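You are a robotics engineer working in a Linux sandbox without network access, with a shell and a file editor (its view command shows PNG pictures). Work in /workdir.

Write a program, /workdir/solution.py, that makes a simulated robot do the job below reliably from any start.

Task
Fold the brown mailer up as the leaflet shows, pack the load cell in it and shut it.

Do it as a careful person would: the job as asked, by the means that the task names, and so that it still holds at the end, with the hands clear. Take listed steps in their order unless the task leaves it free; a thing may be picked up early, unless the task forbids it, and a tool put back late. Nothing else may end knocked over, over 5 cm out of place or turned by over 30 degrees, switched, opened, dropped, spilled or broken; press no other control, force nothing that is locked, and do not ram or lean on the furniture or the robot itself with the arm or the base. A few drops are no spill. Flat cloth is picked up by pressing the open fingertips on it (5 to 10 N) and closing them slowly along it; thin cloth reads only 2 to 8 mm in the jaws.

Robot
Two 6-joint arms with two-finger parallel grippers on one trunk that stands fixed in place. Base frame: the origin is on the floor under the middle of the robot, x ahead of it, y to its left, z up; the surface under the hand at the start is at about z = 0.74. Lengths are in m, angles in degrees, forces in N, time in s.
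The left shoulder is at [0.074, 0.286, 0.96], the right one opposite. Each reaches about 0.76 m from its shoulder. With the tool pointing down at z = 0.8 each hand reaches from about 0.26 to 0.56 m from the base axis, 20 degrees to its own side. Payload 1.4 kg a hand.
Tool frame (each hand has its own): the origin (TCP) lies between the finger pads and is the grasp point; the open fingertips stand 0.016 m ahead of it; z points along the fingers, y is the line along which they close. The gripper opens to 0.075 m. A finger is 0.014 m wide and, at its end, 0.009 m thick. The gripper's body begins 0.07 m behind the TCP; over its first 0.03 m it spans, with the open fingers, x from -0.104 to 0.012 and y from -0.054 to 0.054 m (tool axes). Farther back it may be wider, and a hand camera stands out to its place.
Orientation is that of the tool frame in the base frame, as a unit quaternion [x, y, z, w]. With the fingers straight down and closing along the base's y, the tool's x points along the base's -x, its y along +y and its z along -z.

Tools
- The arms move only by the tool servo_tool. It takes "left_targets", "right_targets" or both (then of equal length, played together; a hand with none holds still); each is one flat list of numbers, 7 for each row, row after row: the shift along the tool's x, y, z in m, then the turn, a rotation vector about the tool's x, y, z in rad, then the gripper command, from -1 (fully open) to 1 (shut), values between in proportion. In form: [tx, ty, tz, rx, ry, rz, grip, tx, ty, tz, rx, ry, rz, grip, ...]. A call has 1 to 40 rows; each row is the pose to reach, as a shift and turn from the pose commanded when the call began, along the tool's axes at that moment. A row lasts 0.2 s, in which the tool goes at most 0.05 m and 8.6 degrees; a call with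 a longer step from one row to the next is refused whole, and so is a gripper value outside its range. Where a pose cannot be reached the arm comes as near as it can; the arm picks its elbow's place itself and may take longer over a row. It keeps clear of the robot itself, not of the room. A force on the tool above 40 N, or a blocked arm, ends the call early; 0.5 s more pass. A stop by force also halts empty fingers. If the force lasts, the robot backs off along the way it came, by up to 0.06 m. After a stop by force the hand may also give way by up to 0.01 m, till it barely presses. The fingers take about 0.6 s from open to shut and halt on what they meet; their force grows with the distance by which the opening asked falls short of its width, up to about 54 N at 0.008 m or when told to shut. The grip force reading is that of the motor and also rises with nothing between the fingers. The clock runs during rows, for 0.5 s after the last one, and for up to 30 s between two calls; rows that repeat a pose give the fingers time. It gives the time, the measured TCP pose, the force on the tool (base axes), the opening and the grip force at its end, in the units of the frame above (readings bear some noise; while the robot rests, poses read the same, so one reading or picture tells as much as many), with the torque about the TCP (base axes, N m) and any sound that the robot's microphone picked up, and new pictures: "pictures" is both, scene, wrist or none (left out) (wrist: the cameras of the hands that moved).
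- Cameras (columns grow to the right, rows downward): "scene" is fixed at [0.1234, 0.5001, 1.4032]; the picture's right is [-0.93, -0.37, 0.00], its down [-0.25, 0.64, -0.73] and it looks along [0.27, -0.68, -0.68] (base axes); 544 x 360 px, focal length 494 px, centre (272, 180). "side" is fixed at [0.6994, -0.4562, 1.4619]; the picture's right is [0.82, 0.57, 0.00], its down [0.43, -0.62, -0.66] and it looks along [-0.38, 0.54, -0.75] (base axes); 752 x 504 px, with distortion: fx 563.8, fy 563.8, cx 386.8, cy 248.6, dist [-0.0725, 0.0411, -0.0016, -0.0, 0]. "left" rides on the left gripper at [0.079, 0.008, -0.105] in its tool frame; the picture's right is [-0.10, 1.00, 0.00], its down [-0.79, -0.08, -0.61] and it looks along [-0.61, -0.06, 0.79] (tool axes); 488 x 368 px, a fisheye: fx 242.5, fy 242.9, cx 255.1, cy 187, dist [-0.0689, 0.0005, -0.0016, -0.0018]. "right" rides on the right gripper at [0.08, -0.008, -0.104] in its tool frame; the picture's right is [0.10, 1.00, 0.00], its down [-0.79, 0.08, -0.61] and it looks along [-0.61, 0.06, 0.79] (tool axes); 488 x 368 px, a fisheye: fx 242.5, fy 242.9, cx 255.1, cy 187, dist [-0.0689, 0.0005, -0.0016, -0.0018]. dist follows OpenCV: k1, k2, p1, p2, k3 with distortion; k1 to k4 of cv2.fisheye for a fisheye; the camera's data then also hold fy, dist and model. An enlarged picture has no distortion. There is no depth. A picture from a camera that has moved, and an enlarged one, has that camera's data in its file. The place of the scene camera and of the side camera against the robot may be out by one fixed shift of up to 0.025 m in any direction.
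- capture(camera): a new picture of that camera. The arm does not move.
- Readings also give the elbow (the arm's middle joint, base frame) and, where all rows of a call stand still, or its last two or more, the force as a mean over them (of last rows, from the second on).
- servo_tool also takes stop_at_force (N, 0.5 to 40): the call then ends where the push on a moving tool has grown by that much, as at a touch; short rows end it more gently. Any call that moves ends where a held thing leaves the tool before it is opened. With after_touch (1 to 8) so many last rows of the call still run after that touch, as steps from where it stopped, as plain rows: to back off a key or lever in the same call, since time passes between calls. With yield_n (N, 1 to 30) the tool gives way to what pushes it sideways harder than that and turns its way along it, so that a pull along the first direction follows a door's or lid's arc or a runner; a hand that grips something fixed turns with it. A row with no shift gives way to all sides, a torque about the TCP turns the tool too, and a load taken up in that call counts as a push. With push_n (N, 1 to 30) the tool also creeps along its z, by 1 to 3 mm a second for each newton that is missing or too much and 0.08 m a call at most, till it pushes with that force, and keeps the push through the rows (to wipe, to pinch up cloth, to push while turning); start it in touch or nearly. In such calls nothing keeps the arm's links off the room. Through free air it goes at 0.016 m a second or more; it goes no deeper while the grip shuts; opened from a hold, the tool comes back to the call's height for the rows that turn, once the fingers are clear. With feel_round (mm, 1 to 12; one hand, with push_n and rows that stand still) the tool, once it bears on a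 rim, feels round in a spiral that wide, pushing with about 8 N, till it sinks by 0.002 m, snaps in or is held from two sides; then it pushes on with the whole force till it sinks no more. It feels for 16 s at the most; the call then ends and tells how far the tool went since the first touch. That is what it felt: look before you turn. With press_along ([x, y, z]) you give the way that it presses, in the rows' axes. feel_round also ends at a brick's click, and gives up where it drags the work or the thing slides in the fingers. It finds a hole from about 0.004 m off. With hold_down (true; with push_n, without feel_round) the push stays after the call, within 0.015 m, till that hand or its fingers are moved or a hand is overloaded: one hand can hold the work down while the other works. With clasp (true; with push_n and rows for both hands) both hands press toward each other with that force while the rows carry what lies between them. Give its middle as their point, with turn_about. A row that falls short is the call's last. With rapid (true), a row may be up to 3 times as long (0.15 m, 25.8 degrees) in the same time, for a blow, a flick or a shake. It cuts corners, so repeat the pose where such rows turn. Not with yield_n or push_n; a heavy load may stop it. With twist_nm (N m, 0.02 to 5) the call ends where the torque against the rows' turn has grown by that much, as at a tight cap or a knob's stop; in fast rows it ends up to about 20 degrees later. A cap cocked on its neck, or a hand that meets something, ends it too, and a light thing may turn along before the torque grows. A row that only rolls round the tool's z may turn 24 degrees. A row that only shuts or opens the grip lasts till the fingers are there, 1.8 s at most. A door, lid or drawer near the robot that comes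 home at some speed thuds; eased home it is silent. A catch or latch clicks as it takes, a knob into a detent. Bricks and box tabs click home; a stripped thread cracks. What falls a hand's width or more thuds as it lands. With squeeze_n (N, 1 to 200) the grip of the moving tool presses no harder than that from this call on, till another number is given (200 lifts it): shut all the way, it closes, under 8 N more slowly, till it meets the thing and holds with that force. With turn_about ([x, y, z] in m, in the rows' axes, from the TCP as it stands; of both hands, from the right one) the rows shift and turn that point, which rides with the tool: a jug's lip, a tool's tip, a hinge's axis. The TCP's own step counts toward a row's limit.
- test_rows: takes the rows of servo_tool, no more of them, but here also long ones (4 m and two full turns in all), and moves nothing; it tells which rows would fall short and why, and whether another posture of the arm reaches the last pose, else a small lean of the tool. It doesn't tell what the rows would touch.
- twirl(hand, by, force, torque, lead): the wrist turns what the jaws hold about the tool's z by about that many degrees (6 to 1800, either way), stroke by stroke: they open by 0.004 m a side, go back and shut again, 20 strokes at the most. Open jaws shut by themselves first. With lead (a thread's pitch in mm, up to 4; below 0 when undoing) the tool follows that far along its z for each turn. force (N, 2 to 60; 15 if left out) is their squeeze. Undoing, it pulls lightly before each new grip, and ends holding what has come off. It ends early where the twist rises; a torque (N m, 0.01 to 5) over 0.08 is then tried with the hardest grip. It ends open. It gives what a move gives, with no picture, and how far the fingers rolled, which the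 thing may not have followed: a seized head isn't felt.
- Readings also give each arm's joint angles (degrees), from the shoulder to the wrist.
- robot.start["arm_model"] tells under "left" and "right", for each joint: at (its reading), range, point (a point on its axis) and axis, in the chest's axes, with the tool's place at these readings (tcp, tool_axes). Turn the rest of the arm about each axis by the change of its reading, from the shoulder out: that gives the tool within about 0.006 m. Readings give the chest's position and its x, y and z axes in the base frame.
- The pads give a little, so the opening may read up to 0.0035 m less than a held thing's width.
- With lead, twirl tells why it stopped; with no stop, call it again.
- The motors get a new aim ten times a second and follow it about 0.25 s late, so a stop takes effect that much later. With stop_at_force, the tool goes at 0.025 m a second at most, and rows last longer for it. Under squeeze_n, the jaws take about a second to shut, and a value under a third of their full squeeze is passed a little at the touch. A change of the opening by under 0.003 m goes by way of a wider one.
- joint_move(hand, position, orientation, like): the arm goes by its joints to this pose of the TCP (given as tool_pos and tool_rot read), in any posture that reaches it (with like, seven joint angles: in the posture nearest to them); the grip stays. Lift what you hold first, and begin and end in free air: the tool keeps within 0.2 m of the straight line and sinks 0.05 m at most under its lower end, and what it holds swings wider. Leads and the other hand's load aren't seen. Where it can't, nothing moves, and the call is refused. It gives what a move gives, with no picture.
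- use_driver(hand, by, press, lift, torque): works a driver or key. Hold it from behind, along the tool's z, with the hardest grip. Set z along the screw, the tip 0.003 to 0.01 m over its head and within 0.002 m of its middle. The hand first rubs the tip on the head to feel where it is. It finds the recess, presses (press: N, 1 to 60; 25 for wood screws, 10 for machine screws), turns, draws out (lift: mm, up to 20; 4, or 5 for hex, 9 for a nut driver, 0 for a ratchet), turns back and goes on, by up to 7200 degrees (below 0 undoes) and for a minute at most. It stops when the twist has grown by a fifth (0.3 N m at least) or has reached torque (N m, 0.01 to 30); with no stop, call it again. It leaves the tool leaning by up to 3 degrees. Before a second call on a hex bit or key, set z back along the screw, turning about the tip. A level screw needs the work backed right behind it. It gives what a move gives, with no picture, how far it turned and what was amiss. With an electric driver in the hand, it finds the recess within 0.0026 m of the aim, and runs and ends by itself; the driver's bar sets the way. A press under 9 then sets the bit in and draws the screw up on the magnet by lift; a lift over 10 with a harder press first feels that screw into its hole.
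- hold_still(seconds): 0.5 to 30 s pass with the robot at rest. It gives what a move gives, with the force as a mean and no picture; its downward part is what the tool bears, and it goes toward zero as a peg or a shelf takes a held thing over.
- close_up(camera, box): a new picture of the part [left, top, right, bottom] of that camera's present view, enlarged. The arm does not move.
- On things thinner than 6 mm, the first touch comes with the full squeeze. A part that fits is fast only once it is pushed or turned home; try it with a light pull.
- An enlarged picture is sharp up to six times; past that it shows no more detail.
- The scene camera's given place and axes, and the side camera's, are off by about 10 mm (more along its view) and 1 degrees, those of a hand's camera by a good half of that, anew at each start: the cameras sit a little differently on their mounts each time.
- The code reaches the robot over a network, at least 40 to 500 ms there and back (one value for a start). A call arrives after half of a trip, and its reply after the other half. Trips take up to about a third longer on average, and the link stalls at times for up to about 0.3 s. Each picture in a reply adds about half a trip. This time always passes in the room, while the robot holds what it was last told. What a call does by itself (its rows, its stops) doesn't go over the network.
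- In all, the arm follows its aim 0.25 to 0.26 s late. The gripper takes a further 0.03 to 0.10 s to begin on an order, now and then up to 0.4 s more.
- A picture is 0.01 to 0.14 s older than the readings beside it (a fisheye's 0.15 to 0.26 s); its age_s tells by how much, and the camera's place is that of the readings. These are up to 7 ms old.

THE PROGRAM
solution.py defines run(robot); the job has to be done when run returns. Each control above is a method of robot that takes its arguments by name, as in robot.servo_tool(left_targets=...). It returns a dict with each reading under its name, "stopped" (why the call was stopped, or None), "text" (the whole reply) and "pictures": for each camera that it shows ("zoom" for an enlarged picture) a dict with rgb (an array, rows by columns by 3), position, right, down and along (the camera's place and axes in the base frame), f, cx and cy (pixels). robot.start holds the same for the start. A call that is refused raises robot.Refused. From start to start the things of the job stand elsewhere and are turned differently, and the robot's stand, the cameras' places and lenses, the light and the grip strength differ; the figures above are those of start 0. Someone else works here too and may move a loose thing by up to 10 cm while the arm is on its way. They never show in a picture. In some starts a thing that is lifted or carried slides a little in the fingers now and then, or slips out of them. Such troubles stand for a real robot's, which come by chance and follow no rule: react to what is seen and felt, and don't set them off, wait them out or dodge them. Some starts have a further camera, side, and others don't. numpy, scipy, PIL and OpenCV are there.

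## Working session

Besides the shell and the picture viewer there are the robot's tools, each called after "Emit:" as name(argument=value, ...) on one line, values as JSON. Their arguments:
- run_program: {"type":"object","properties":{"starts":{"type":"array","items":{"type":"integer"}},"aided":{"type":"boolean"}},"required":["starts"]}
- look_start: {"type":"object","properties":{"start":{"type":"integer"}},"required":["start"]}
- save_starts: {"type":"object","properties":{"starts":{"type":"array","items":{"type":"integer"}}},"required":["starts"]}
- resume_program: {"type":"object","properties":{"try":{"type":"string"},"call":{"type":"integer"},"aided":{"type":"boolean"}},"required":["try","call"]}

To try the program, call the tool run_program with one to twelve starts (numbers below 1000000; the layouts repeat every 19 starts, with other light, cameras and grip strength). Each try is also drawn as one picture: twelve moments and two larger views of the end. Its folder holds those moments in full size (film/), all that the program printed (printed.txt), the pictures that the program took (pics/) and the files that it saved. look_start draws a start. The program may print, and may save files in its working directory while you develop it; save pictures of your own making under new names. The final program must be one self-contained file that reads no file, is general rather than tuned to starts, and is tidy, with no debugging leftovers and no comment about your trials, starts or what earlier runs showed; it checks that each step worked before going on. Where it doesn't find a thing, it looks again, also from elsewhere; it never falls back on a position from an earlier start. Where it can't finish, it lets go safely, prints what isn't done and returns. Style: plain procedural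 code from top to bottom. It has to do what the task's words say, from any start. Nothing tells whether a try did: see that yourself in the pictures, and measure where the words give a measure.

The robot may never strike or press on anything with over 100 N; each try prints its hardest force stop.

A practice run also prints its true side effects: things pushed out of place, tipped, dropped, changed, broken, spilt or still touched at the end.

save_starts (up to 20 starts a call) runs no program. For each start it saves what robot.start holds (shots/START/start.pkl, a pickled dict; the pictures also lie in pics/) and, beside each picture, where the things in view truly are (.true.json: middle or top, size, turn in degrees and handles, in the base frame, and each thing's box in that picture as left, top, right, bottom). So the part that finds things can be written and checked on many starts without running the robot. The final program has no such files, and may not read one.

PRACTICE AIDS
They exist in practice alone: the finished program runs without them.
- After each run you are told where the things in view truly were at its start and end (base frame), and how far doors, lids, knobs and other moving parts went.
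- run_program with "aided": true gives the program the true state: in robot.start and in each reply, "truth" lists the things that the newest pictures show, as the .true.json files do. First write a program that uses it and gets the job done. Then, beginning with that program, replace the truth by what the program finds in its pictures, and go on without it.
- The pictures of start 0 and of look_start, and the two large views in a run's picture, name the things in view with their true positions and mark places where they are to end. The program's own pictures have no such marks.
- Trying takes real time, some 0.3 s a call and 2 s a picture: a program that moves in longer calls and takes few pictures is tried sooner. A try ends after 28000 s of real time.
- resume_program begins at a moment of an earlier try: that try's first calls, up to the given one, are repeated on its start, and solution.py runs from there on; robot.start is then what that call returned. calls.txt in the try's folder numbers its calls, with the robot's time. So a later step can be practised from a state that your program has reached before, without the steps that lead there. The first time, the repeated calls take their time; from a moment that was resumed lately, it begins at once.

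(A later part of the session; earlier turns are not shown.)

```bash
cd /workdir; cat src/p1.py; cat src/harness.py
```

```text
"""Fold a flat mailer (FEFCO 0427) as its leaflet shows, pack the load cell in it and shut it.

Lengths are in mm, angles in degrees, forces in N. The mailer's own frame lies under the middle of its
base, with x to its right, y towards the lid and z up. The hand cameras find the mailer and the angles of
its creases by fitting a model of it to their pictures; the same fit checks each fold.
"""
from functools import lru_cache
from itertools import product

import cv2
import numpy as np
from numpy.linalg import inv, norm
from scipy.optimize import least_squares
from scipy.spatial.transform import Rotation

HANDS = ('left', 'right')
OTHER = {'left': 'right', 'right': 'left'}
SIDE = {'left': -1, 'right': 1}     # the side of the mailer that a hand works on
TAG = {'left': 'L', 'right': 'R'}
TABLE = 740
CARD = 2.8
CELL_RADIUS, CELL_HEIGHT, CELL_WEIGHT = 26, 36, 4

S = {}                              # all that the program knows of the robot and the room


class Trouble(Exception):
    """A step did not go as meant."""


# ---------------------------------------------------------------- geometry

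def cos(a):
    return np.cos(np.radians(a))


def sin(a):
    return np.sin(np.radians(a))


def rx(a):
    c, s = cos(a), sin(a)
    return np.array([[1, 0, 0], [0, c, -s], [0, s, c]])


def ry(a):
    c, s = cos(a), sin(a)
    return np.array([[c, 0, s], [0, 1, 0], [-s, 0, c]])


def rz(a):
    c, s = cos(a), sin(a)
    return np.array([[c, -s, 0], [s, c, 0], [0, 0, 1]])


def spin(vector):
    return cv2.Rodrigues(np.radians(np.array(vector, float)))[0]


def spin_of(turn):
    return np.degrees(Rotation.from_matrix(turn).as_rotvec())


def pose(place, turn=np.eye(3)):
    matrix = np.eye(4)
    matrix[:3, :3], matrix[:3, 3] = turn, place
    return matrix


def twist(v):
    return pose(v[:3], spin(v[3:6]))


def apply(matrix, points):
    return np.asarray(points) @ matrix[:3, :3].T + matrix[:3, 3]


def on_table(x, y, yaw):
    return pose([x, y, TABLE], rz(yaw))


def azimuth(v):
    return np.degrees(np.arctan2(v[1], v[0]))


def planar(frame):
    return np.array([frame[0, 3], frame[1, 3], azimuth(frame[:3, 0])])


def wrap(a):
    return (a + 180) % 360 - 180


def unit(v):
    return v / (norm(v, axis=-1, keepdims=True) + 1e-9)


# ---------------------------------------------------------------- the arms

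LIMITS = np.array([[-148, 173], [-88, 118], [2, 175], [-88, 88], [2, 178], [-118, 118]], float)
STIFFNESS = np.array([80, 80, 80, 10, 10, 10]) * 1000.0     # N mm a radian
LINKS = np.array([[0, 0, 264], [-60, 0, 245], [0, 0, 74]])
WRIST_TO_TOOL = np.array([44.1, 0, 166.3])
ARM_RADIUS = 42


def shoulder(hand):
    return np.array([60, -300 * SIDE[hand], 960])


def forward(hand, q):
    """The tool's pose at these joint angles."""
    s = SIDE[hand]
    turn = rz(s * q[0])
    place = shoulder(hand) + turn @ [20, 0, 0]
    for angle, link in zip(q[1:4], LINKS):
        turn = turn @ ry(angle)
        place = place + turn @ link
    turn = turn @ rx(s * (q[4] - 90)) @ rz(s * q[5])
    return pose(place + turn @ WRIST_TO_TOOL, turn)


def inverse(hand, tool):
    """The joint angles for this pose of the tool, and how far they stay from the arm's limits."""
    s = SIDE[hand]
    wrist = tool[:3, 3] - tool[:3, :3] @ WRIST_TO_TOOL - shoulder(hand)
    heading = azimuth(wrist)
    turn = rz(-heading) @ tool[:3, :3]
    pitch = azimuth([turn[2, 2], turn[0, 2]]) % 360
    roll = -np.degrees(np.arcsin(np.clip(turn[1, 2], -1, 1)))
    rest = rx(-roll) @ ry(-pitch) @ turn
    out = np.hypot(*wrist[:2]) - 20 - LINKS[2, 2] * sin(pitch)
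    up = wrist[2] - LINKS[2, 2] * cos(pitch)
    upper, fore = norm(LINKS[:2], axis=1)
    stretch = (out ** 2 + up ** 2 - upper ** 2 - fore ** 2) / (2 * upper * fore)
    bend = np.degrees(np.arccos(np.clip(stretch, -1, 1)))
    lift = azimuth([up, out]) - azimuth([upper + fore * cos(bend), fore * sin(bend)])
    elbow = bend + azimuth([LINKS[1, 2], -LINKS[1, 0]])
    q = np.array([s * heading, lift, elbow, pitch - lift - elbow, 90 + s * roll, s * azimuth(rest[:, 0])])
    return q, min((q - LIMITS[:, 0]).min(), (LIMITS[:, 1] - q).min(), (0.985 - stretch) * 200)


def jacobian(hand, q, point):
    here = apply(forward(hand, q), point)
    moved = [apply(forward(hand, q + 0.01 * step), point) for step in np.eye(6)]
    return (np.array(moved) - here).T / np.radians(0.01)


@lru_cache
def hand_boxes(gap):
    """The hand as boxes in the tool's frame (middles and half sizes): fingers, body, wrist and camera."""
    slices = ((-7, 4, 17, 7.5), (-20, -8, 4, 8.5), (-34, -20, -8, 11), (-52, -32, -20, 15),
              (-78, -44, -32, 20), (-104, -64, -44, 23))
    boxes = [(x, 8, *sorted([s * gap / 2, s * (gap / 2 + thick)]), z0, z1)
             for x, z0, z1, thick in slices for s in (-1, 1)]
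    boxes += [(-104, 12, -54, 54, -86, -64), (-98, -14, -29, 29, -112, -86), (-73, -15, -29, 29, -240, -112),
              (-15, 80, -12, 12, -122, -110), (72, 104, -22, 22, -131, -99)]
    boxes = np.reshape(boxes, (-1, 3, 2))
    return boxes.mean(2), np.ptp(boxes, axis=2) / 2


def arm_points(hand, tool):
    """Middles of balls that make up the forearm and the wrist."""
    q = inverse(hand, tool)[0]
    turn = rz(SIDE[hand] * q[0])
    joints = [shoulder(hand) + turn @ [20, 0, 0]]
    for angle, link in zip(q[1:4], LINKS):
        turn = turn @ ry(angle)
        joints.append(joints[-1] + turn @ link)
    return np.array([*np.linspace(joints[1], joints[2], 7), joints[3] + turn @ [-65, 0, 0],
                     joints[3] + turn @ [-50, 0, -45]])


def hand_corners(tool, gap):
    middles, halves = hand_boxes(gap)
    return apply(tool, middles[:, None] + halves[:, None] * np.array(list(product((-1, 1), repeat=3))))


def box_distance(points, middles, halves):
    outside = abs(points[:, None] - middles) - halves
    return (norm(np.maximum(outside, 0), axis=2) + np.minimum(outside.max(2), 0)).min()


def reading(hand):
    reply = S['reply']
    return pose(np.array(reply[hand + '_tool_pos']) * 1000,
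                Rotation.from_quat(reply[hand + '_tool_rot']).as_matrix())


def corrected(hand, tool):
    """Where the tool truly is when it reads so, by the calibrated joint offsets."""
    return forward(hand, inverse(hand, tool)[0] + S['offsets'][hand])


def tool_pose(hand):
    return corrected(hand, reading(hand))


def opening(hand):
    return S['reply'][hand + '_opening'] * 1000


# ---------------------------------------------------------------- the mailer

def mirror(outline):
    return [(-x, y) for x, y in outline[::-1]]


def lay_out_panels():
    """Each panel of the flat blank: its parent, a point and the axis of its crease, and its outline."""
    middle = {
        'base': (None, 0, 1, [(73.2, -44), (73.2, 44)]),
        'front': ('base', -44, -1, [(0.1, -81.5), (5.4, -83), (9.4, -86.9), (10.9, -92.4), (70.2, -92.4),
                                    (70.2, -44)]),
        'back': ('base', 44, 1, [(70.2, 44), (70.2, 93.2)]),
        'lid': ('back', 93.2, 1, [(62.3, 93.2), (62.3, 177.6)]),
        'flap': ('lid', 177.6, 1, [(57.2, 177.6), (57.2, 199), (55.6, 207), (51, 213.8), (44.3, 218.4),
                                   (36.2, 220)])}
    paired = {
        'outer': ('base', 73.2, [(73.2, -44), (79, -45.4), (122.3, -45.4), (122.3, 45.4), (79, 45.4),
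                                 (73.2, 44)]),
        'top': ('outer', 122.3, [(122.3, -41.2), (129.2, -41.2), (129.2, 41.2), (122.3, 41.2)]),
        'inner': ('top', 129.2, [(129.2, -41.2), (175.7, -38.4), (175.7, -10), (178.7, -8), (178.7, 8),
                                 (175.7, 10), (175.7, 38.4), (129.2, 41.2)]),
        'frontear': ('front', 70.2, [(70.2, -90.2), (84.5, -89.5), (109.6, -75), (109.6, -50.5), (106, -47),
                                     (70.2, -47)]),
        'backear': ('back', 70.2, [(70.2, 47), (106, 47), (109.6, 50.5), (109.6, 75.5), (84.5, 90),
                                   (70.2, 90.8)]),
        'wing': ('lid', 62.3, [(62.3, 95.8), (69, 97), (76, 101), (83, 107), (89.5, 113.5), (96, 122),
                               (101.8, 131.5), (101.8, 157), (62.3, 170.5)])}
    panels = {name: (parent, np.array([0, y, 0]), np.array([way, 0, 0]), np.array(half + mirror(half)))
              for name, (parent, y, way, half) in middle.items()}
    for (name, (parent, x, outline)), hand in product(paired.items(), HANDS):
        s, tag = SIDE[hand], TAG[hand]
        panels[name + tag] = (parent if parent in middle else parent + tag, np.array([s * x, 0, 0]),
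                              np.array([0, -s, 0]), np.array(outline if s > 0 else mirror(outline)))
    return panels


def rim_points(spacing):
    """Points all along the panels' outlines: place, the step along the outline there, and the panel."""
    places, steps, owners = [], [], []
    for index, (_, _, _, outline) in enumerate(PANELS.values()):
        outline = np.c_[outline, np.zeros(len(outline))]
        for a, b in zip(outline, np.roll(outline, -1, 0)):
            count = max(1, int(norm(b - a) / spacing))
            places += [a + (b - a) * (i + 0.5) / count for i in range(count)]
            steps += [(b - a) / count] * count
            owners += [index] * count
    return np.array(places), np.array(steps), np.array(owners)


PANELS = lay_out_panels()
FINE_RIM, COARSE_RIM = rim_points(4), rim_points(10)
STENCIL_ORIGIN = np.array([200, 150])
STENCILS = np.array([cv2.fillPoly(np.zeros((800, 800), np.uint8),
                                  [np.int32((outline + STENCIL_ORIGIN) * 16)], 1, shift=3)
                     for _, _, _, outline in PANELS.values()])


def panel_frames(angles):
    """For each panel, the pose that takes it from the flat blank to its place at these crease angles."""
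    frames = {'base': pose([0, 0, CARD / 2])}
    for name, (parent, point, axis, _) in PANELS.items():
        if parent:
            turn = spin(axis * angles.get(name, 0))
            frames[name] = frames[parent] @ pose(point - turn @ point, turn)
    return frames


def placed_panels(frame, angles):
    return frame @ np.array(list(panel_frames(angles).values()))


def place_points(frames, points, owners):
    return np.einsum('nij,nj->ni', frames[owners, :3, :3], points) + frames[owners, :3, 3]


def first_hit(frames, points, faces):
    """Where rays from the origin first meet card; 1 is at the given points, infinity is nowhere."""
    back = inv(frames)
    eye, rays = back[:, :3, 3], points @ back[:, :3, :3].transpose(0, 2, 1)
    nearest = np.full(len(points), np.inf)
    for face in faces:
        along = (face - eye[:, 2:]) / np.where(abs(rays[..., 2]) < 1e-6, 1e-6, rays[..., 2])
        spot = np.clip((eye[:, None, :2] + along[..., None] * rays[..., :2] + STENCIL_ORIGIN) * 2 + 0.5, 0, 799)
        column, row = spot.astype(int).transpose(2, 0, 1)
        met = (STENCILS[np.arange(len(frames))[:, None], row, column] > 0) & (along > 0)
        nearest = np.minimum(nearest, np.where(met, along, np.inf).min(0))
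    return nearest




# ================================================================ development harness
import pickle, base64, copy, traceback, time, os
np.set_printoptions(suppress=True, linewidth=200, precision=1)
STATE = None
UNTIL = None
BUDGET = 190
TRACE = []
CAM = 'scene'
TXT = open('out.txt', 'a')
LOG, MARKS, LOOKS, TRUTH, N = [], {}, [], {}, [-1]
def say(*a): TXT.write(' '.join(map(str, a)) + '\n'); TXT.flush()
def print_(*a): say('>>', N[0], *a)
def tang():
    out = {}
    for n, t in TRUTH.items():
        if 'now' in t and n.startswith('brown'):
            w = n.split()[2:]; s = {'left': 'L', 'right': 'R'}.get(w[0], ''); k = ' '.join(w[1:] if s else w)
            out[{'front wall': 'front', 'back wall': 'back', 'lid': 'lid', 'tuck flap': 'flap', 'outer wall': 'outer', 'wall top': 'top', 'inner wall': 'inner', 'front ear': 'frontear', 'back ear': 'backear', 'lid wing': 'wing'}[k] + s] = t['now']
    return out
def tpose():
    t = TRUTH.get('brown mailer')
    return None if t is None else np.array([t['centre'][0] * 1000, t['centre'][1] * 1000, t['yaw']])
def small(r):
    r = {k: v for k, v in r.items() if k not in ('arm_model', 'text')}
    r['pictures'] = {c: {**p, 'rgb': cv2.imencode('.png', p['rgb'])[1].tobytes()} for c, p in (r.get('pictures') or {}).items()}
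    return r
def state(): return copy.deepcopy({k: (v if k != 'reply' else {a: b for a, b in v.items() if a not in ('pictures', 'arm_model')}) for k, v in S.items() if k != 'robot'})
class Spy:
    def __init__(s, robot): s.r = robot; s.Refused = robot.Refused; s.start = robot.start
    def __getattr__(s, name):
        def call(**k):
            stack = [f.name for f in traceback.extract_stack()[:-1] if f.name not in ('play', 'move', 'run', 'attempt', 'travel', 'move_both', '<module>', '<lambda>', 'look_', 'wrapped') and f.filename == __file__ ][-3:]
            try: r = getattr(s.r, name)(**k)
            except s.Refused as e: say('   refused', name, stack, e); raise
            N[0] += 1
            if MARKS and N[0] - MARKS[max(MARKS)][1] > BUDGET: raise RuntimeError('budget')
            if r.get('truth'): TRUTH.clear()
            for t in r.get('truth') or []: TRUTH[t['name']] = t
            LOG.append((N[0], stack, small(r), dict(S['aim']), {k: S.get(k) for k in ('mailer', 'offsets')}))
            for a, b in r.items():
                if not a.startswith(('left_', 'right_', 'chest', 'text', 'clock', 'truth', 'pictures', 'stopped in', 'stops so')) and b and 'joints allow' not in a or 'leant' in a:
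                    say('  !', N[0], stack[-1:], a[:60], str(b)[:110])
            return r
        return call
def draw(view, rgb, frame, angles):
    im = (255 * (rgb[..., ::-1] / 255.) ** .75).astype(np.uint8).copy()
    F = placed_panels(inv(camera_pose(view)) @ frame, angles); P = place_points(F, FINE_RIM[0], FINE_RIM[2])
    for u in project(view['lens'], P[first_hit(F, P, [0]) > .97]) * 16: cv2.circle(im, tuple(np.int32(u).tolist()), 10, (0, 0, 255), -1, cv2.LINE_AA, 4)
    return im
_look, _fine, _cell, _cal = look, fine_fit, look_for_cell, solve_calibration
SHARE = []
_mv = make_view
def make_view(hand, picture): return {**_mv(hand, picture), 'rgb': picture['rgb']}
def fine_fit(*a, **k):
    out = _fine(*a, **k); SHARE.append(out[2]); return out
def look(hand, slack=10):
    before = state(); SHARE.clear(); n0 = N[0]
    try: view = _look(hand, slack)
    finally: LOOKS.append((n0 + 1, hand, slack, before, copy.deepcopy(TRUTH)))
    T, t = tang(), tpose(); A = S['angles']
    d = '' if t is None else planar(S['mailer']) - t
    if t is not None: d[2] = wrap(d[2])
    names = [n for n in A if n in before['unsure'] or abs(A[n] - T.get(n, A[n])) > 14 or n in ('front', 'back') and A[n]]
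    say(f'  {N[0]} look {hand[0]}', np.round(planar(S['mailer'])).astype(int), d, ' '.join(f"{n}={A[n]:.0f}/{T.get(n, -99):.0f}" for n in names), 'q', *['%.2f' % s for s in SHARE])
    cv2.imwrite(f'look{N[0]:03d}.jpg', draw(view, view['rgb'], S['mailer'], A))
    return view
def look_for_cell(*a, **k):
    _cell(*a, **k)
_near, _disc = cell_seen_near, find_disc
DISC = [0]
def find_disc(*a):
    out = _disc(*a); DISC[0] = out; return out
def cell_seen_near(view, place, *a, **k):
    ok = _near(view, place, *a, **k); t = TRUTH.get('load cell')
    say(f'  {N[0]} disc', ok, DISC[0][0] - place, '%.2f' % DISC[0][1], '' if t is None else DISC[0][0] - np.array(t['centre'][:2]) * 1000); return ok
def solve_calibration(s):
    out = _cal(s); say('  cal', len(s), 'worst %.1f' % out[3], *out[1].values(), 'q', min(SHARE)); return out
_play = play
def play(paths, *a, **k):
    st = [f for f in traceback.extract_stack() if f.filename == __file__]
    out = _play(paths, *a, **k)
    names = [f.name for f in st]
    hit = [f for f in st if f.name in TRACE or f.lineno in TRACE]
    if hit and names.count('play') == 1 and 'travel' not in names and 'look' not in names:
        TRUTH.clear(); r = S['robot'].capture(camera=CAM); t = TRUTH.get('brown mailer', {})
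        cv2.imwrite(f'tr{N[0]:03d}.jpg', r['pictures'][CAM]['rgb'][..., ::-1])
        say(f'    {N[0]} {hit[-1].name}:{hit[-1].lineno}', *[f'{h[0]}{np.round(fingertips(h)).astype(int)} g{opening(h):.1f}' for h in paths], '|', *[f'{n}={v:.0f}' for n, v in tang().items() if abs(v) > 2], '|', np.int32(np.array(t.get('centre', [0])) * 1000), t.get('yaw'), t.get('tilt'))
    return out
TRIES = 3
def attempt(name, step, _a=attempt):
    if TRIES > 1: return _a(name, step)
    try: step(); return True
    except Trouble as e: say('>>', N[0], e)
def run(robot):
    global print
    print = print_
    os.makedirs('.', exist_ok=True)
    spy = Spy(robot); first = 0
    if STATE and robot.start['clock'] > 0:
        st, N[0], first, T = min(pickle.loads(base64.b64decode(STATE)), key=lambda m: abs(m[0]['reply']['clock'] - robot.start['clock'])); S.update({'clicked': False, 'maybe': (), 'adrift': set(), **st}); S['robot'] = spy; TRUTH.update(T)
    else:
        for t in robot.start.get('truth') or []: TRUTH[t['name']] = t
        begin(spy); LOG.append((-1, [], small(robot.start), dict(S['aim']))); N[0] = 0
    try:
        for index, (name, step) in list(enumerate(STEPS))[first:]:
            MARKS[index] = (state(), N[0], index, copy.deepcopy(TRUTH))
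            if index == UNTIL: break
            say('==', index, name, 'call', N[0], 't', S['reply']['clock'], {k: int(v) for k, v in S['area'].items()} if index == 2 else '')
            if not attempt(name, step): say('FAILED', index); break
        else: stand_back(); say('DONE t', S['reply']['clock'])
    except Exception:
        say('CRASH', '\n'.join(l for l in traceback.format_exc().split('\n')[-7:]))
    finally:
        pickle.dump(LOG, open('log.pkl', 'wb')); pickle.dump(MARKS, open('marks.pkl', 'wb')); pickle.dump(LOOKS, open('looks.pkl', 'wb'))
```

```bash
cd /workdir; cat src/p3.py
```

```text
# ---------------------------------------------------------------- key poses

END = np.array([0, 0, 17.5])        # between the fingertips
X, Y, Z = np.eye(3)
FLOOR_PLAN = on_table(0, 0, 0)
NUDGES = [spin(2 * unit(np.array(axis))) for axis in product((-1, 0, 1), repeat=3)]
DETOURS = [(0, 0, 0), (0, 0, 35), (0, 40, 15), (-40, 0, 20), (0, 0, 80), (0, 80, 40), (-50, 50, 60)]
DECK = np.array([[0, 0, 860]]), np.array([[207, 410, 25]])      # the robot's own deck, as a box
DECK_EDGES = np.array(list(product([207], range(-410, 411, 20), (835, 885))))


def key(place, turn, point=END, gap=0, push=(0, 0, 0), frame=None):
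    """A point of the tool at a place in the mailer's frame, with the hand's turn, its gap and its push."""
    return {'frame': S['mailer'] if frame is None else frame, 'place': np.array(place, float), 'turn': turn,
            'point': np.array(point, float), 'gap': gap, 'push': np.array(push, float)}


def key_at(tool, gap):
    return key((0, 0, 0), np.eye(3), (0, 0, 0), gap, frame=tool)


def vary(k, by=(0, 0, 0), **changes):
    return {**k, 'place': k['place'] + by, **changes}


def eased(k, by=(0, 0, 0), **changes):
    return vary(k, by, push=np.zeros(3), **changes)


def backed(k, distance, up=0):
    return eased(k, up * Z - distance * k['turn'][:, 2])


def tilted(k, pivot, turn, by=(0, 0, 0)):
    """This key, turned about a point of the mailer and shifted."""
    return vary(k, frame=k['frame'] @ pose(pivot - turn @ pivot + by, turn))


def key_pose(k):
    return k['frame'] @ pose(k['place'] - k['turn'] @ k['point'], k['turn'])


def lean(camera, towards, by):
    """Fingers down and the camera at one azimuth; then the hand leant over towards another."""
    return rz(towards) @ ry(by) @ rz(camera - towards) @ rx(180)


def tip(turn, way, gap=0, finger=None):
    """The point of the fingertips that leads that way; with finger, of the finger on that side alone."""
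    x, y, _ = np.tanh(8 * turn.T @ way)
    if finger is None:
        return np.array([7 * x, (gap / 2 + 7.5) * y, END[2]])
    return np.array([7 * x, np.sign(turn[:, 1] @ finger) * (gap / 2 + 3.75) + 3.75 * y, END[2]])


def on_panel(name, x, y, angles, off=0):
    """A point of the flat blank's underside, or that far off it, as it lies now; and the way it folds."""
    frame = panel_frames(angles)[name]
    return apply(frame, [x, y, -CARD / 2 - off]), frame[:3, 2]


def touch(name, x, y, angles, turn, off=0, force=0, gap=0, finger=None):
    place, way = on_panel(name, x, y, angles, off)
    return key(place, turn, tip(turn, way, gap, finger), gap, force * way)


def fingertips(hand, point=END):
    return apply(inv(S['mailer']) @ tool_pose(hand), point)


def joints_for(hand, k):
    """The joint angles to ask for, so that the soft arm comes to this key and pushes as it says; and their margin."""
    q, margin = inverse(hand, key_pose(k))
    if k['push'].any():
        q = q + np.degrees(jacobian(hand, q, k['point']).T @ k['frame'][:3, :3] @ k['push'] / STIFFNESS)
    q = q - S['offsets'][hand]
    return q, min(margin + 3, inverse(hand, forward(hand, q))[1], (q - LIMITS[:, 0]).min(), (LIMITS[:, 1] - q).min())


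def command(hand, k):
    """The pose to ask for at this key. At the edge of the arm's reach, the hand is turned as little as will do."""
    for _ in range(12):
        q, margin = joints_for(hand, k)
        if margin > 2:
            return forward(hand, q)
        k = max((vary(k, turn=turn @ k['turn']) for turn in NUDGES), key=lambda trial: joints_for(hand, trial)[1])
    raise Trouble(f'the {hand} hand cannot reach')


def leeway(hand, k):
    """The least room that the arm has at this key: to its limits, the deck, the table and what stands there."""
    tool, area = key_pose(k), S['area']
    q, margin = joints_for(hand, k)
    if margin < -4:
        return 3 * margin
    corners = hand_corners(tool, k['gap'])
    every, body = corners.reshape(-1, 3), corners[10:].reshape(-1, 3)
    _, y, height = (body - TABLE * Z).T
    beyond_tape = np.maximum(height - 190, (height - (area['tape'] - 50 - y)) / 1.4)
    leaflet = area['far'] + 0.3 * (every[:, 2] - TABLE) - every[:, 0]
    deck = [min(box_distance(hand_corners(there, k['gap']).reshape(-1, 3), *DECK),
                box_distance(apply(inv(there), DECK_EDGES), *hand_boxes(k['gap'])))
            for there in (tool, forward(hand, q))]
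    return min(3 * margin, *deck, height.min() + 5, beyond_tape.min() + 10, leaflet.min())


def between_arms(hand, tool, gap):
    """The distance from this arm, with its tool at this pose, to the other arm."""
    other = OTHER[hand]
    arms = [(tool, gap, arm_points(hand, tool)), (tool_pose(other), opening(other), arm_points(other, tool_pose(other)))]
    distances = [norm(arms[0][2][:, None] - arms[1][2], axis=2).min() - 2 * ARM_RADIUS]
    for (mine, my_gap, _), (theirs, their_gap, balls) in (arms, arms[::-1]):
        corners = hand_corners(theirs, their_gap).reshape(-1, 3)
        distances += [box_distance(apply(inv(mine), corners), *hand_boxes(my_gap)),
                      box_distance(apply(inv(mine), balls), *hand_boxes(my_gap)) - ARM_RADIUS]
    return min(distances)


def room_by_card(k):
    places, _, owners = COARSE_RIM
    card = place_points(placed_panels(inv(key_pose(k)) @ S['mailer'], S['angles']), places, owners)
    return box_distance(card, *hand_boxes(k['gap']))


def room_beside(hand, k):
    """The distance from this key's arm to the other arm, and from its hand to the mailer."""
    return min(room_by_card(k), between_arms(hand, key_pose(k), k['gap']))


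def room_for(hand, keys):
    return min(leeway(hand, k) for k in keys)


# ---------------------------------------------------------------- motion

def note(reply):
    S['reply'] = reply
    S['clicked'] |= 'click' in str(reply.get('heard'))
    return reply


def set_aim(hand, aim):
    """Go to this pose by the joints, which also settles what the commanded pose is after a stop."""
    try:
        note(S['robot'].joint_move(hand=hand, position=(aim[:3, 3] / 1000).tolist(),
                                   orientation=Rotation.from_matrix(aim[:3, :3]).as_quat().tolist()))
        S['aim'][hand] = aim
        S['adrift'].discard(hand)
    except S['robot'].Refused:
        S['aim'][hand] = reading(hand)
        S['adrift'].add(hand)


def play(paths, **options):
    """Run a list of (pose, gap) rows for each hand named."""
    length = max(map(len, paths.values()))
    paths = {hand: rows + rows[-1:] * (length - len(rows)) for hand, rows in paths.items()}
    count, targets = min(length, 40), {}
    for hand, rows in paths.items():
        steps = [(inv(S['aim'][hand]) @ aim, gap) for aim, gap in rows[:count]]
        targets[hand + '_targets'] = [float(x) for step, gap in steps for x in (
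            *step[:3, 3] / 1000, *np.radians(spin_of(step[:3, :3])), np.clip(1 - gap / 37.5, -1, 1))]
    try:
        reply = note(S['robot'].servo_tool(pictures='none', **targets, **options))
    except S['robot'].Refused as refusal:
        raise Trouble(f'a move was refused: {refusal}')
    stop = reply['stopped']
    if stop and 'left the tool' not in stop:        # card that gives way in the jaws is told as a lost hold
        for hand in HANDS:
            S['gap'][hand] = opening(hand)
            set_aim(hand, reading(hand))
        raise Trouble(stop)
    done = int(stop.split('row ')[1].split()[0]) if stop else count
    for hand, rows in paths.items():
        S['aim'][hand], S['gap'][hand] = rows[done - 1]
    for hand in HANDS:
        if stop or any(name.startswith(hand) and 'out of reach' in name for name in reply):
            set_aim(hand, S['aim'][hand])
    done -= bool(stop)
    if done < length:
        return play({hand: rows[done:] for hand, rows in paths.items()}, **options)
    return reply


def straight_rows(hand, keys, step=30, turn=7, hold=0):
    rows, start, gap = [], S['aim'][hand], S['gap'][hand]
    for k in keys:
        goal = command(hand, k)
        shift, swing = goal[:3, 3] - start[:3, 3], spin_of(start[:3, :3].T @ goal[:3, :3])
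        count = max(1, int(np.ceil(max(norm(shift) / step, norm(swing) / turn))))
        rows += [(pose(start[:3, 3] + u * shift, start[:3, :3] @ spin(u * swing)), gap + u * (k['gap'] - gap))
                 for u in np.arange(1, count + 1) / count]
        start, gap = goal, k['gap']
    return rows + rows[-1:] * hold


def move(hand, *keys, step=30, turn=7, hold=0, **options):
    return play({hand: straight_rows(hand, keys, step, turn, hold)}, **options)


def move_both(keys, step=30, turn=7, hold=0, **options):
    return play({hand: straight_rows(hand, [k], step, turn, hold) for hand, k in keys.items()}, **options)


def settle(hand, k, way, **options):
    """Go to this key, and make up for what the joints' friction leaves the hand short of it along one way."""
    asked = k
    for _ in range(3):
        move(hand, asked, hold=2, **options)
        error = (apply(inv(k['frame']) @ tool_pose(hand), k['point']) - k['place']) @ way
        if abs(error) < 2:
            break
        asked = vary(asked, -np.clip(error, -5, 5) * way)


def press_through(hand, keys, forces, steady=None):
    """Go from key to key, pushing harder along each one's way where the hand lags; gives the last lag.

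    A key for the other hand makes that one steady the work and push the opposite way.
    """
    forces = list(forces)
    for k in keys:
        while True:
            push = forces[0] * k['way']
            both = {hand: vary(k, push=k['push'] + push)}
            if steady:
                both[OTHER[hand]] = vary(steady, push=steady['push'] - push * [0.8, 0.8, 0])
            move_both(both, step=12, hold=1)
            lag = (k['place'] - fingertips(hand, k['point'])) @ k['way']
            if lag < 3 or len(forces) == 1:
                break
            forces.pop(0)
    return lag


def travel(hand, k, hold=1, **options):
    """Through free air, with all joints turning evenly; the path is raised or bowed out where it lacks room."""
    start, goal = S['aim'][hand], command(hand, k)
    a, b = inverse(hand, start)[0], inverse(hand, goal)[0]

    def along(u, detour):
        here = forward(hand, a + u * (b - a)) if u < 1 else goal.copy()
        here[2, 3] = max(here[2, 3], start[2, 3] + u * (goal[2, 3] - start[2, 3]))
        here[:3, 3] += min(1, 1.5 * sin(180 * u)) * np.array(detour) * [1, -SIDE[hand], 1]
        return here

    def room(detour):
        keys = [key_at(corrected(hand, along(u, detour)), max(k['gap'], S['gap'][hand]))
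                for u in np.linspace(0.1, 0.9, 9)]
        return min(12, *[min(room_beside(hand, there), 2 * leeway(hand, there) - 6) for there in keys])

    detour = DETOURS[0]
    if S['mailer'] is not None and room(detour) < 12:
        detour = max(DETOURS, key=lambda detour: room(detour) - norm(detour) / 30)
    rows, last = [], start
    for u in np.linspace(0, 1, 201):
        here = along(u, detour)
        change = inv(last) @ here
        if u == 1 or norm(change[:3, 3]) > 36 or np.trace(change[:3, :3]) < 1 + 2 * cos(6.5):
            rows.append((here, k['gap']))
            last = here
    play({hand: rows + rows[-1:] * hold}, **options)
    if hand in S['adrift']:
        set_aim(hand, goal)


def wait(seconds):
    note(S['robot'].hold_still(seconds=seconds))


def park_key(hand):
    return key((280, -360 * SIDE[hand], 250), lean(180, 0, 0), END, 75, frame=FLOOR_PLAN)


def park(hand):
    travel(hand, park_key(hand), 0, squeeze_n=200)


def pinch_shut(hand, k, what, squeeze=45):
    """Close the fingers at this key and make sure that one sheet of card is between them."""
    move(hand, eased(k, gap=0), hold=1, squeeze_n=squeeze)
    if not 0.7 < opening(hand) < 4.5:
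        raise Trouble(f'the {hand} hand missed the {what}')


def stand_back():
    """Open the fingers a little, draw them out along their own length and take both hands away."""
    S['holds'].clear()
    for hand in HANDS:
        try:
            k = key_at(tool_pose(hand), min(opening(hand) + 20, 75))
            if k['frame'][2, 3] < TABLE + 190:
                move(hand, k, hold=2, squeeze_n=200)
                out = backed(k, 60)
                move(hand, out, step=15)
                move(hand, vary(out, k['frame'][2, :3] * 60))
            park(hand)
        except Trouble:
            set_aim(hand, key_pose(park_key(hand)))


# ---------------------------------------------------------------- looking

def towards_shoulder(hand, place):
    return azimuth(shoulder(hand)[:2] - place[:2])


def sight_keys(hand, target, options, least=25):
    """Of these (camera, towards, by, distance), those from which the hand can look at a place on the table."""
    home = towards_shoulder(hand, target)
    for camera, towards, by, distance in options:
        point = S['mounts'][hand][:3, 3] + distance * np.array([-sin(22), 0, cos(22)])
        k = key(target - TABLE * Z, lean(home + camera, home + towards, by), point, 75, frame=FLOOR_PLAN)
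        if leeway(hand, k) > least and (S['mailer'] is None or room_beside(hand, k) > 35):
            yield k


def glance(hand):
    return make_view(hand, S['robot'].capture(camera=hand)['pictures'][hand])


def snapshot(hand, k):
    travel(hand, k, 2, squeeze_n=200)
    return glance(hand)


def expect(spread, **angles):
    """Note the angles that creases should now have, and how far off they may be."""
    S['angles'].update(angles)
    S['unsure'].update(dict.fromkeys(angles, spread))


def suspect(*states):
    """Note other states, as crease angles, in which the mailer may be found."""
    S['maybe'] = states


def fit_mailer(view, slack):
    """The share of the silhouette that agrees, the pose and the crease angles that suit this view best."""
    loose = ('front', 'back', 'lid', 'flap', 'outerL', 'outerR', 'wingL', 'wingR')
    spreads = {**{name: 5 for name in loose if S['angles'][name]}, **S['unsure']}
    fits = [rough_fit(view, S['mailer'], {**S['angles'], **state}, spreads, slack) for state in ({}, *S['maybe'])]
    _, frame, angles = max(fits, key=lambda fit: fit[0])
    frame, angles, share = fine_fit(view, frame, angles, list(spreads))
    return share, on_table(*planar(frame)), angles


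def look(hand, slack=10):
    """Measure the mailer's pose and its doubtful creases with this hand's camera; in doubt, from elsewhere too."""
    s, seen, fits = SIDE[hand], [], []
    target = apply(S['mailer'], [0, 10, 35 if S['angles']['back'] > 30 else 0])
    options = [(s * camera, s * towards, by, distance) for distance in (280, 330, 390)
               for camera, towards in ((40, 10), (10, 10), (40, 40), (-30, -10), (-70, 0), (80, 0))
               for by in (12, 25, 0, 40)]
    for k in sight_keys(hand, target, options):
        if all(norm(key_pose(k)[:3, 3] - place) > 45 for place in seen):
            seen.append(key_pose(k)[:3, 3])
            view = snapshot(hand, k)
            fits.append((*fit_mailer(view, slack), view))
            if fits[-1][0] < 0.6:
                fits.append((*fit_mailer(view, 40), view))
            if fits[-1][0] > 0.86 - 0.06 * len(seen) or len(seen) == 3:
                break
    share, frame, angles, view = max(fits, key=lambda fit: fit[0], default=(0, None, None, None))
    if share < 0.6:
        raise Trouble('the mailer cannot be made out')
    S.update(mailer=frame, angles=angles, unsure={}, maybe=())
    return view


def survey():
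    """Raise the hands, and find the blank and the free part of the table."""
    for hand in HANDS:
        k = key_at(reading(hand), 75)
        move(hand, backed(k, max(TABLE + 250 - k['frame'][2, 3], 0)))
        park(hand)
        set_aim(hand, S['aim'][hand])
    for inwards, by in ((60, 0), (170, 10), (120, 25)):
        views = [snapshot(hand, vary(park_key(hand), (3 * by, SIDE[hand] * inwards, 0), turn=lean(180, 180, by)))
                 for hand in HANDS]
        S['area'] = find_work_area(views)
        frame, share = max(map(find_blank, views), key=lambda found: found[1]) if S['area'] else (None, 0)
        if share > 0.55:
            S['mailer'] = frame
            return
    raise Trouble('the blank is not in sight')


def spread_out(hand, keys, count):
    """So many of these keys, as unlike in the arm's joints as can be, in an order that keeps moves short."""
    joints = np.array([inverse(hand, key_pose(k))[0] for k in keys]) * [2, 2, 2, 1, 1, 0.6]
    chosen = [0]
    while len(chosen) < min(count, len(keys)):
        chosen.append(norm(joints[:, None] - joints[chosen], axis=2).min(1).argmax())
    return [keys[i] for i in sorted(chosen, key=lambda i: joints[i, 5])]


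def find_fingertip(grey, guess):
    left, top = np.round(guess).astype(int) - [30, 32]
    window = cv2.resize(grey[top:top + 80, left:left + 60], None, fx=4, fy=4, interpolation=cv2.INTER_CUBIC)
    threshold = (np.percentile(window[-40:], 15) + np.percentile(window[:100], 40)) / 2
    _, labels, stats, _ = cv2.connectedComponentsWithStats(np.uint8(window < threshold))
    rows, columns = np.nonzero(labels == 1 + stats[1:, cv2.CC_STAT_AREA].argmax())
    return np.array([columns[rows < rows.min() + 6].mean() + 0.5, rows.min() + 0.5]) / 4 - 0.5 + [left, top]


def solve_calibration(sightings):
    """Joint offsets and camera mounts with which all views agree on one blank that lies on the table."""
    open_tips = np.array([[5, -38.5, 16], [5, 38.5, 16]])
    lenses, tips = {view['hand']: view['lens'] for view, _ in sightings}, {}
    for hand in HANDS:
        grey = np.median([view['grey'] for view, _ in sightings if view['hand'] == hand], 0)
        guesses = project(lenses[hand], apply(inv(S['stated mounts'][hand]), open_tips))
        tips[hand] = np.array([find_fingertip(grey, guess) for guess in guesses])
    spread = np.array([30, 30, 6] + ([2] * 6 + [6, 6, 9] + [0.6] * 3) * 2)

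    def unpack(v):
        parts = dict(zip(HANDS, v[3:].reshape(2, 12)))
        return (S['mailer'] @ pose([v[0], v[1], 0], rz(v[2])), {hand: parts[hand][:6] for hand in HANDS},
                {hand: S['stated mounts'][hand] @ twist(parts[hand][6:]) for hand in HANDS})

    def residuals(v):
        frame, offsets, mounts = unpack(v)
        errors = []
        for view, seen in sightings:
            tool = forward(view['hand'], view['joints'] + offsets[view['hand']])
            error, end = tool @ mounts[view['hand']] @ seen @ inv(frame), apply(tool, END)
            errors += [*(apply(error, end) - end), *spin_of(error[:3, :3]) * 4]
        for hand in HANDS:
            errors += list(3 * (project(lenses[hand], apply(inv(mounts[hand]), open_tips)) - tips[hand]).ravel())
        return np.r_[errors, 0.7 * v / spread]

    result = least_squares(residuals, np.zeros(27), loss='soft_l1', f_scale=1.5, x_scale=spread)
    return *unpack(result.x), abs(result.fun[:6 * len(sightings)]).max()


def calibrate():
    """Use the flat blank as a target, to learn how far joints and cameras are from what they read."""
    options = [(towards + camera, towards, by, distance) for distance, camera, towards, by in
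               product((260, 320), (0, -50, 50), (0, -45, 45), (10, -5, 25, 40))]
    sightings = []
    for hand, count in (('left', 6), ('right', 6), ('left', 1)):
        park(OTHER[hand])
        keys = list(sight_keys(hand, apply(S['mailer'], [0, 35, 0]), options))
        for k in spread_out(hand, keys, count) if keys else []:
            view = snapshot(hand, k)
            frame, _, share = fine_fit(view, find_blank(view)[0], {}, [], level=False)
            if share > 0.75:
                sightings.append((view, inv(camera_pose(view)) @ frame))
                S['mailer'] = on_table(*planar(frame))
    views = [view for view, _ in sightings]
    if any(sum(view['hand'] == hand for view in views) < 4 for hand in HANDS):
        raise Trouble('too few good views of the blank')
    frame, offsets, mounts, worst = solve_calibration(sightings)
    if worst > 8:
        raise Trouble('the views of the blank do not agree')
    S.update(mailer=frame, offsets=offsets, mounts=mounts)
    S['area'] = find_work_area(views) or S['area']
    S['cell'] = find_disc(views, cell_ground(), CELL_HEIGHT)[0]


def cell_ground():
    area, xs, ys = S['area'], GRID[:, 0, 0], GRID[0, :, 1]
    return GRID[(xs > area['near'] - 30) & (xs < area['far'] + 20)][:, (ys > area['tape'] - 190) & (ys < area['left'] + 30)]


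def cell_seen_near(view, place, within, least=0.6):
    """Whether this view shows the cell's top so near to a place; if so, the cell's place is brought up to date."""
    reach = within + 42
    grid = place + np.mgrid[-reach:reach + 1, -reach:reach + 1].transpose(1, 2, 0)
    spot, score = find_disc([view], grid, CELL_HEIGHT)
    found = score > least and norm(spot - place) < within
    if found:
        S['cell'] = spot
    return found


def look_for_cell(hand):
    """Find the cell's top from close by; if it is not where it was, search the table and look again."""
    options = [(camera, 0, by, distance) for distance in (230, 290, 350) for by in (0, 12, 25, 40)
               for camera in (45, -45, 0, 90, -90)]
    middle = np.array([(S['area']['near'] + S['area']['far']) / 2, S['area']['tape'] + 60])
    for overview in (False, False, True, False):
        place = middle if overview else S['cell']
        k = next(sight_keys(hand, np.r_[place, TABLE + CELL_HEIGHT], options[40:] if overview else options), None)
        if k:
            view = snapshot(hand, k)
            if cell_seen_near(view, place, 25):
                return
            S['cell'] = find_disc([view], cell_ground(), CELL_HEIGHT)[0]
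    raise Trouble('the load cell is not in sight')
```

```bash
cd /workdir; cat tr.sh; cat dev/x_lid.py; cat dev/ld.py; cat dev/sub.py; for s in 0 3 5 6 9 10 12 13; do echo "--- $s"; awk '/^== 12/{f=1} f' runs/087_start$s/out.txt | grep -E 'steer_lid' | head -5 | sed -E 's/(outer|top|inner|frontear|backear)[LR]=-?[0-9]+ //g' | cut -c1-200; done
```

```text
#!/bin/bash
# tr.sh RUNDIR names... : trace lines with only these angles
d=$(ls -d runs/$1* | tail -1); shift
python3 - "$d" "$@" <<'P'
import sys,re
for l in open(sys.argv[1]+'/out.txt'):
    p=l.rstrip().split('|')
    if len(p)==3:
        a=dict(x.split('=') for x in p[1].split());print(re.sub(' +',' ',p[0]),*[f'{n}={a.get(n,"-")}' for n in sys.argv[2:]],re.sub(' +',' ',p[2]))
    else: print(l.rstrip()[:170].replace('the commanded pose is now the measured one',''))
P


LAYS={0:(294,-34),1:(427,62),2:(384,-75),3:(433,135),4:(444,128),5:(508,215),6:(283,232),7:(331,88),8:(351,118),9:(247,26),10:(400,43),11:(316,95),12:(390,60),13:(402,144),14:(245,207),15:(331,99),16:(356,103),17:(491,187),18:(419,126)}
_steer, _run, VAR = steer_lid, run, {}
def steer_lid(stages, push, steady=None):
    if VAR.get('miss') and len(stages) > 5 and stages[-1][1] == 69:
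        VAR['miss'] = False; say('   (forced miss)')
        for s in stages: move('left', vary(vee_key(s[0], s[1], 70), push=np.array([0, -1, -2.])), step=8, turn=4)
        return push
    out = _steer(stages, push, steady); say('   push', out); return out
def run(robot):
    global FLAP_BEND
    t = [t for t in robot.start['truth'] if t['name'] == 'brown mailer'][0]
    lay = min(LAYS, key=lambda i: norm(np.array(LAYS[i]) - np.array(t['centre'][:2]) * 1000))
    VAR['miss'] = lay in MISS
    if lay in DEEP: FLAP_BEND = 130
    say('layout', lay, VAR, FLAP_BEND)
    _run(robot)
MISS, DEEP = (1, 7, 12), (10, 13)
import sys,glob,pickle,copy
for f in 'p1 p2 p3 p4'.split(): exec(compile(open(f'/workdir/src/{f}.py').read(),f,'exec'))
np.set_printoptions(suppress=True,linewidth=200,precision=0)
def rundir(r): return glob.glob('/workdir/runs/%03d_start%s'%(int(r.split('.')[0]),(r.split('.')+['*'])[1]))[0]
def fake(dx=0,dy=0):
    S.clear();S.update(angles=dict.fromkeys(PANELS,0),unsure={},holds={},offsets={h:np.zeros(6) for h in HANDS},area=dict(near=160+dx,far=620+dx,left=222+dy,tape=-250+dy));S['mailer']=on_table(415,max(S['area']['tape']+260,40),-89)
def card_points(angles,skip=()):
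    P=[];F=panel_frames(angles)
    for i,(n,(_,_,_,o)) in enumerate(PANELS.items()):
        if n in skip: continue
        g=np.mgrid[-200:200:6,-100:230:6].reshape(2,-1).T
        ins=STENCILS[i][(g[:,1]+150)*2,(g[:,0]+200)*2]>0
        pts=np.r_[np.c_[g[ins],np.zeros(ins.sum())],FINE_RIM[0][FINE_RIM[2]==i]]
        P.append(apply(F[n],pts))
    return np.vstack(P)
def clear(k,P,first=2):
    T=inv(S['mailer'])@key_pose(k);m,h=hand_boxes(k['gap'])
    return box_distance(apply(inv(T),P),m[first:],h[first:])-1.4
def load_view(run,n):
    d=rundir(run);LOG=pickle.load(open(d+'/log.pkl','rb'));LK=pickle.load(open(d+'/looks.pkl','rb'))
    l=[x for x in LK if x[0]<=n][-1];S.clear();S.update({'maybe':(),**copy.deepcopy(l[3])})
    r=[e for e in LOG if e[0]==n][0][2];S['reply']=[e[2] for e in LOG if e[0]<=n and 'left_tool_pos' in e[2]][-1];pic=dict(r['pictures'][l[1]]);pic['rgb']=cv2.imdecode(np.frombuffer(pic['rgb'],np.uint8),1)
    return make_view(l[1],pic),pic['rgb'],l
def draw(view, rgb, frame, angles):
    im = (255 * (rgb[..., ::-1] / 255.) ** .75).astype(np.uint8).copy()
    F = placed_panels(inv(camera_pose(view)) @ frame, angles); P = place_points(F, FINE_RIM[0], FINE_RIM[2])
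    for u in project(view['lens'], P[first_hit(F, P, [0]) > .97]) * 16: cv2.circle(im, tuple(np.int32(u).tolist()), 10, (0, 0, 255), -1, cv2.LINE_AA, 4)
    return im
def log_view(LOG,n,hand=None):
    e=[e for e in LOG if e[0]==n][0];hand=hand or list(e[2]['pictures'])[0]
    S['reply']=[x[2] for x in LOG if x[0]<=n and 'left_tool_pos' in x[2]][-1];pic=dict(e[2]['pictures'][hand]);pic['rgb']=cv2.imdecode(np.frombuffer(pic['rgb'],np.uint8),1)
    return make_view(hand,pic),pic['rgb']
def bgr(rgb): return (255*(rgb[...,::-1]/255.)**.75).astype(np.uint8)
def g3(a): return np.dstack([np.uint8(np.clip(a,0,1)*255)]*3)
def sub(f,*pairs):
    f='/workdir/src/'+f+'.py';s=open(f).read()
    for a,b in pairs:
        if isinstance(a,tuple): i=s.index(a[0]);a=s[i:s.index(a[1],i)]
        assert s.count(a)==1,(s.count(a),a)
        s=s.replace(a,b)
    open(f,'w').write(s)
--- 0
    436 steer_lid:1813 l[  1  47 132] g26.5 r[45 50 88] g3.9 | wingR=172 flap=112 wingL=99 back=86 front=78 | [444  50 741] -90.0 0
    438 steer_lid:1813 l[  3  41 126] g26.6 r[45 50 88] g3.9 | wingR=172 flap=118 wingL=99 back=86 front=78 | [444  50 741] -90.0 0
    440 steer_lid:1813 l[  3  41 125] g26.3 r[45 50 88] g3.9 | wingR=172 flap=120 wingL=99 back=86 front=78 | [444  50 741] -90.0 0
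    442 steer_lid:1813 l[  3  41 124] g26.8 r[45 50 88] g3.9 | wingR=172 flap=121 wingL=99 back=86 front=78 | [444  50 741] -90.0 0
    449 steer_lid:1813 l[  3  14 117] g26.5 | flap=118 lid=19 wingL=99 wingR=104 back=86 front=78 | [441  52 741] -98.0 0
--- 3
    404 steer_lid:1813 l[  4  44 128] g26.3 r[46 55 84] g3.8 | wingR=172 flap=118 wingL=96 back=83 front=88 | [410 114 741] -86.0 0
  ! 410 ['steer_lid'] stopped stopped in row 5 (left hand): the held thing left the tool; the commanded pose is now the measured one
    414 steer_lid:1813 l[  4   6 114] g25.3 | flap=105 lid=26 wingL=96 wingR=103 front=88 back=92 | [420 112 741] -90.0 0
    416 steer_lid:1813 l[  4  10 116] g25.3 | flap=108 lid=24 wingL=96 wingR=103 back=92 front=88 | [420 112 741] -90.0 0
    418 steer_lid:1813 l[  5  15 117] g25.8 | flap=112 lid=20 wingL=96 wingR=103 back=92 front=88 | [420 112 741] -90.0 0
--- 5
    401 steer_lid:1813 l[  2  46 132] g26.2 r[46 50 89] g3.7 | wingR=172 flap=112 wingL=96 back=86 front=79 | [445 208 742] -89.0 0
    403 steer_lid:1813 l[  2  46 131] g26.2 r[46 50 89] g3.7 | wingR=172 flap=112 wingL=96 back=86 front=79 | [445 208 742] -89.0 0
    405 steer_lid:1813 l[  2  45 131] g26.1 r[46 50 89] g3.7 | wingR=172 flap=113 wingL=96 back=86 front=79 | [445 208 741] -89.0 0
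    412 steer_lid:1813 l[  3  -8 105] g26.3 | flap=105 lid=38 wingL=96 wingR=103 front=79 back=88 | [445 208 741] -89.0 0
  ! 413 ['steer_lid'] stopped stopped in row 5 (left hand): the held thing left the tool; the commanded pose is now the measured one
--- 6
    401 steer_lid:1813 l[  5  39 126] g27.4 r[49 53 85] g3.4 | flap=122 wingR=172 wingL=98 back=85 front=87 | [413 175 741] -90.0 0
    403 steer_lid:1813 l[  6  39 126] g27.4 r[49 53 85] g3.4 | flap=122 wingR=172 wingL=98 back=85 front=87 | [413 175 741] -90.0 0
    405 steer_lid:1813 l[  5  39 126] g27.3 r[49 53 85] g3.4 | flap=123 wingR=172 wingL=98 back=85 front=87 | [413 175 741] -90.0 0
    407 steer_lid:1813 l[  4  40 126] g27.4 r[49 53 85] g3.4 | flap=123 wingR=172 wingL=98 back=85 front=87 | [413 175 741] -90.0 0
    414 steer_lid:1813 l[  5  28 123] g27.3 | flap=120 lid=12 wingR=126 wingL=98 back=87 front=87 | [420 180 741] -101.0 0
--- 9
    413 steer_lid:1813 l[  3  38 134] g26.5 r[53 48 86] g3.7 | wingR=172 flap=105 wingL=98 back=86 front=87 | [436  29 741] -101.0 0
    415 steer_lid:1813 l[  3  38 133] g26.2 r[53 48 86] g3.7 | wingR=172 flap=107 wingL=98 back=86 front=87 | [436  29 741] -101.0 0
    417 steer_lid:1813 l[  3  38 131] g26.0 r[53 48 86] g3.7 | wingR=172 flap=112 wingL=98 back=86 front=87 | [436  29 741] -101.0 0
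    419 steer_lid:1813 l[  3  39 128] g26.0 r[53 48 86] g3.7 | flap=118 wingR=172 wingL=98 back=86 front=87 | [436  29 741] -101.0 0
    426 steer_lid:1813 l[  0  16 118] g26.4 | flap=118 lid=15 wingL=98 wingR=104 back=91 front=87 | [440  33 741] -110.0 0
--- 10
    374 steer_lid:1813 l[  5  39 124] g24.2 r[46 50 86] g3.9 | wingR=172 flap=125 wingL=97 back=86 front=86 | [424 119 741] -88.0 0
    381 steer_lid:1813 l[  5   6 108] g23.1 | flap=104 lid=35 wingL=97 wingR=103 front=86 back=92 | [440 115 741] -91.0 0
    383 steer_lid:1813 l[  5  11 111] g23.0 | flap=108 lid=31 wingL=96 wingR=103 front=86 back=92 | [440 115 741] -91.0 0
    385 steer_lid:1813 l[  6  20 115] g23.0 | flap=116 lid=23 wingL=96 wingR=103 back=92 front=86 | [440 115 741] -91.0 0
    387 steer_lid:1813 l[  8  23 117] g23.0 | flap=116 lid=20 wingL=96 wingR=103 back=92 front=86 | [440 115 741] -91.0 0
--- 12
    387 steer_lid:1813 l[  2  42 130] g26.5 r[46 49 87] g4.2 | wingR=172 flap=114 wingL=96 back=86 front=87 | [439  75 741] -89.0 0
    394 steer_lid:2126 l[  4   5 130] g26.8 | flap=111 lid=9 wingL=96 wingR=104 back=90 front=87 | [438  75 746] -90.0 6
    396 steer_lid:2126 l[  8 -15 123] g26.7 | flap=113 lid=12 wingL=96 wingR=104 back=92 front=87 | [412  69 741] -90.0 0
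    398 steer_lid:2126 l[  9 -23 118] g28.1 | flap=116 lid=16 wingL=96 wingR=104 back=92 front=87 | [412  69 741] -90.0 0
    400 steer_lid:2126 l[ 10 -32 107] g30.2 | flap=118 lid=26 wingL=96 wingR=103 front=87 back=92 | [412  69 741] -90.0 0
--- 13
    388 steer_lid:1813 l[  3  49 126] g23.2 r[45 55 84] g3.8 | wingR=172 flap=121 wingL=99 back=83 front=78 | [437 177 742] -89.0 0
    390 steer_lid:1813 l[  3  49 126] g23.2 r[45 55 84] g3.8 | wingR=172 flap=123 wingL=99 back=83 front=78 | [437 177 742] -89.0 0
    397 steer_lid:1813 l[  1   3 102] g23.4 | flap=116 lid=42 wingL=99 wingR=103 back=85 front=78 | [442 175 741] -97.0 0
  ! 398 ['steer_lid'] stopped stopped in row 5 (left hand): the held thing left the tool; the commanded pose is now the measured one
    402 steer_lid:1813 l[  3   9 109] g23.0 | flap=114 lid=36 wingL=99 wingR=103 back=85 front=78 | [443 174 741] -96.0 0
```

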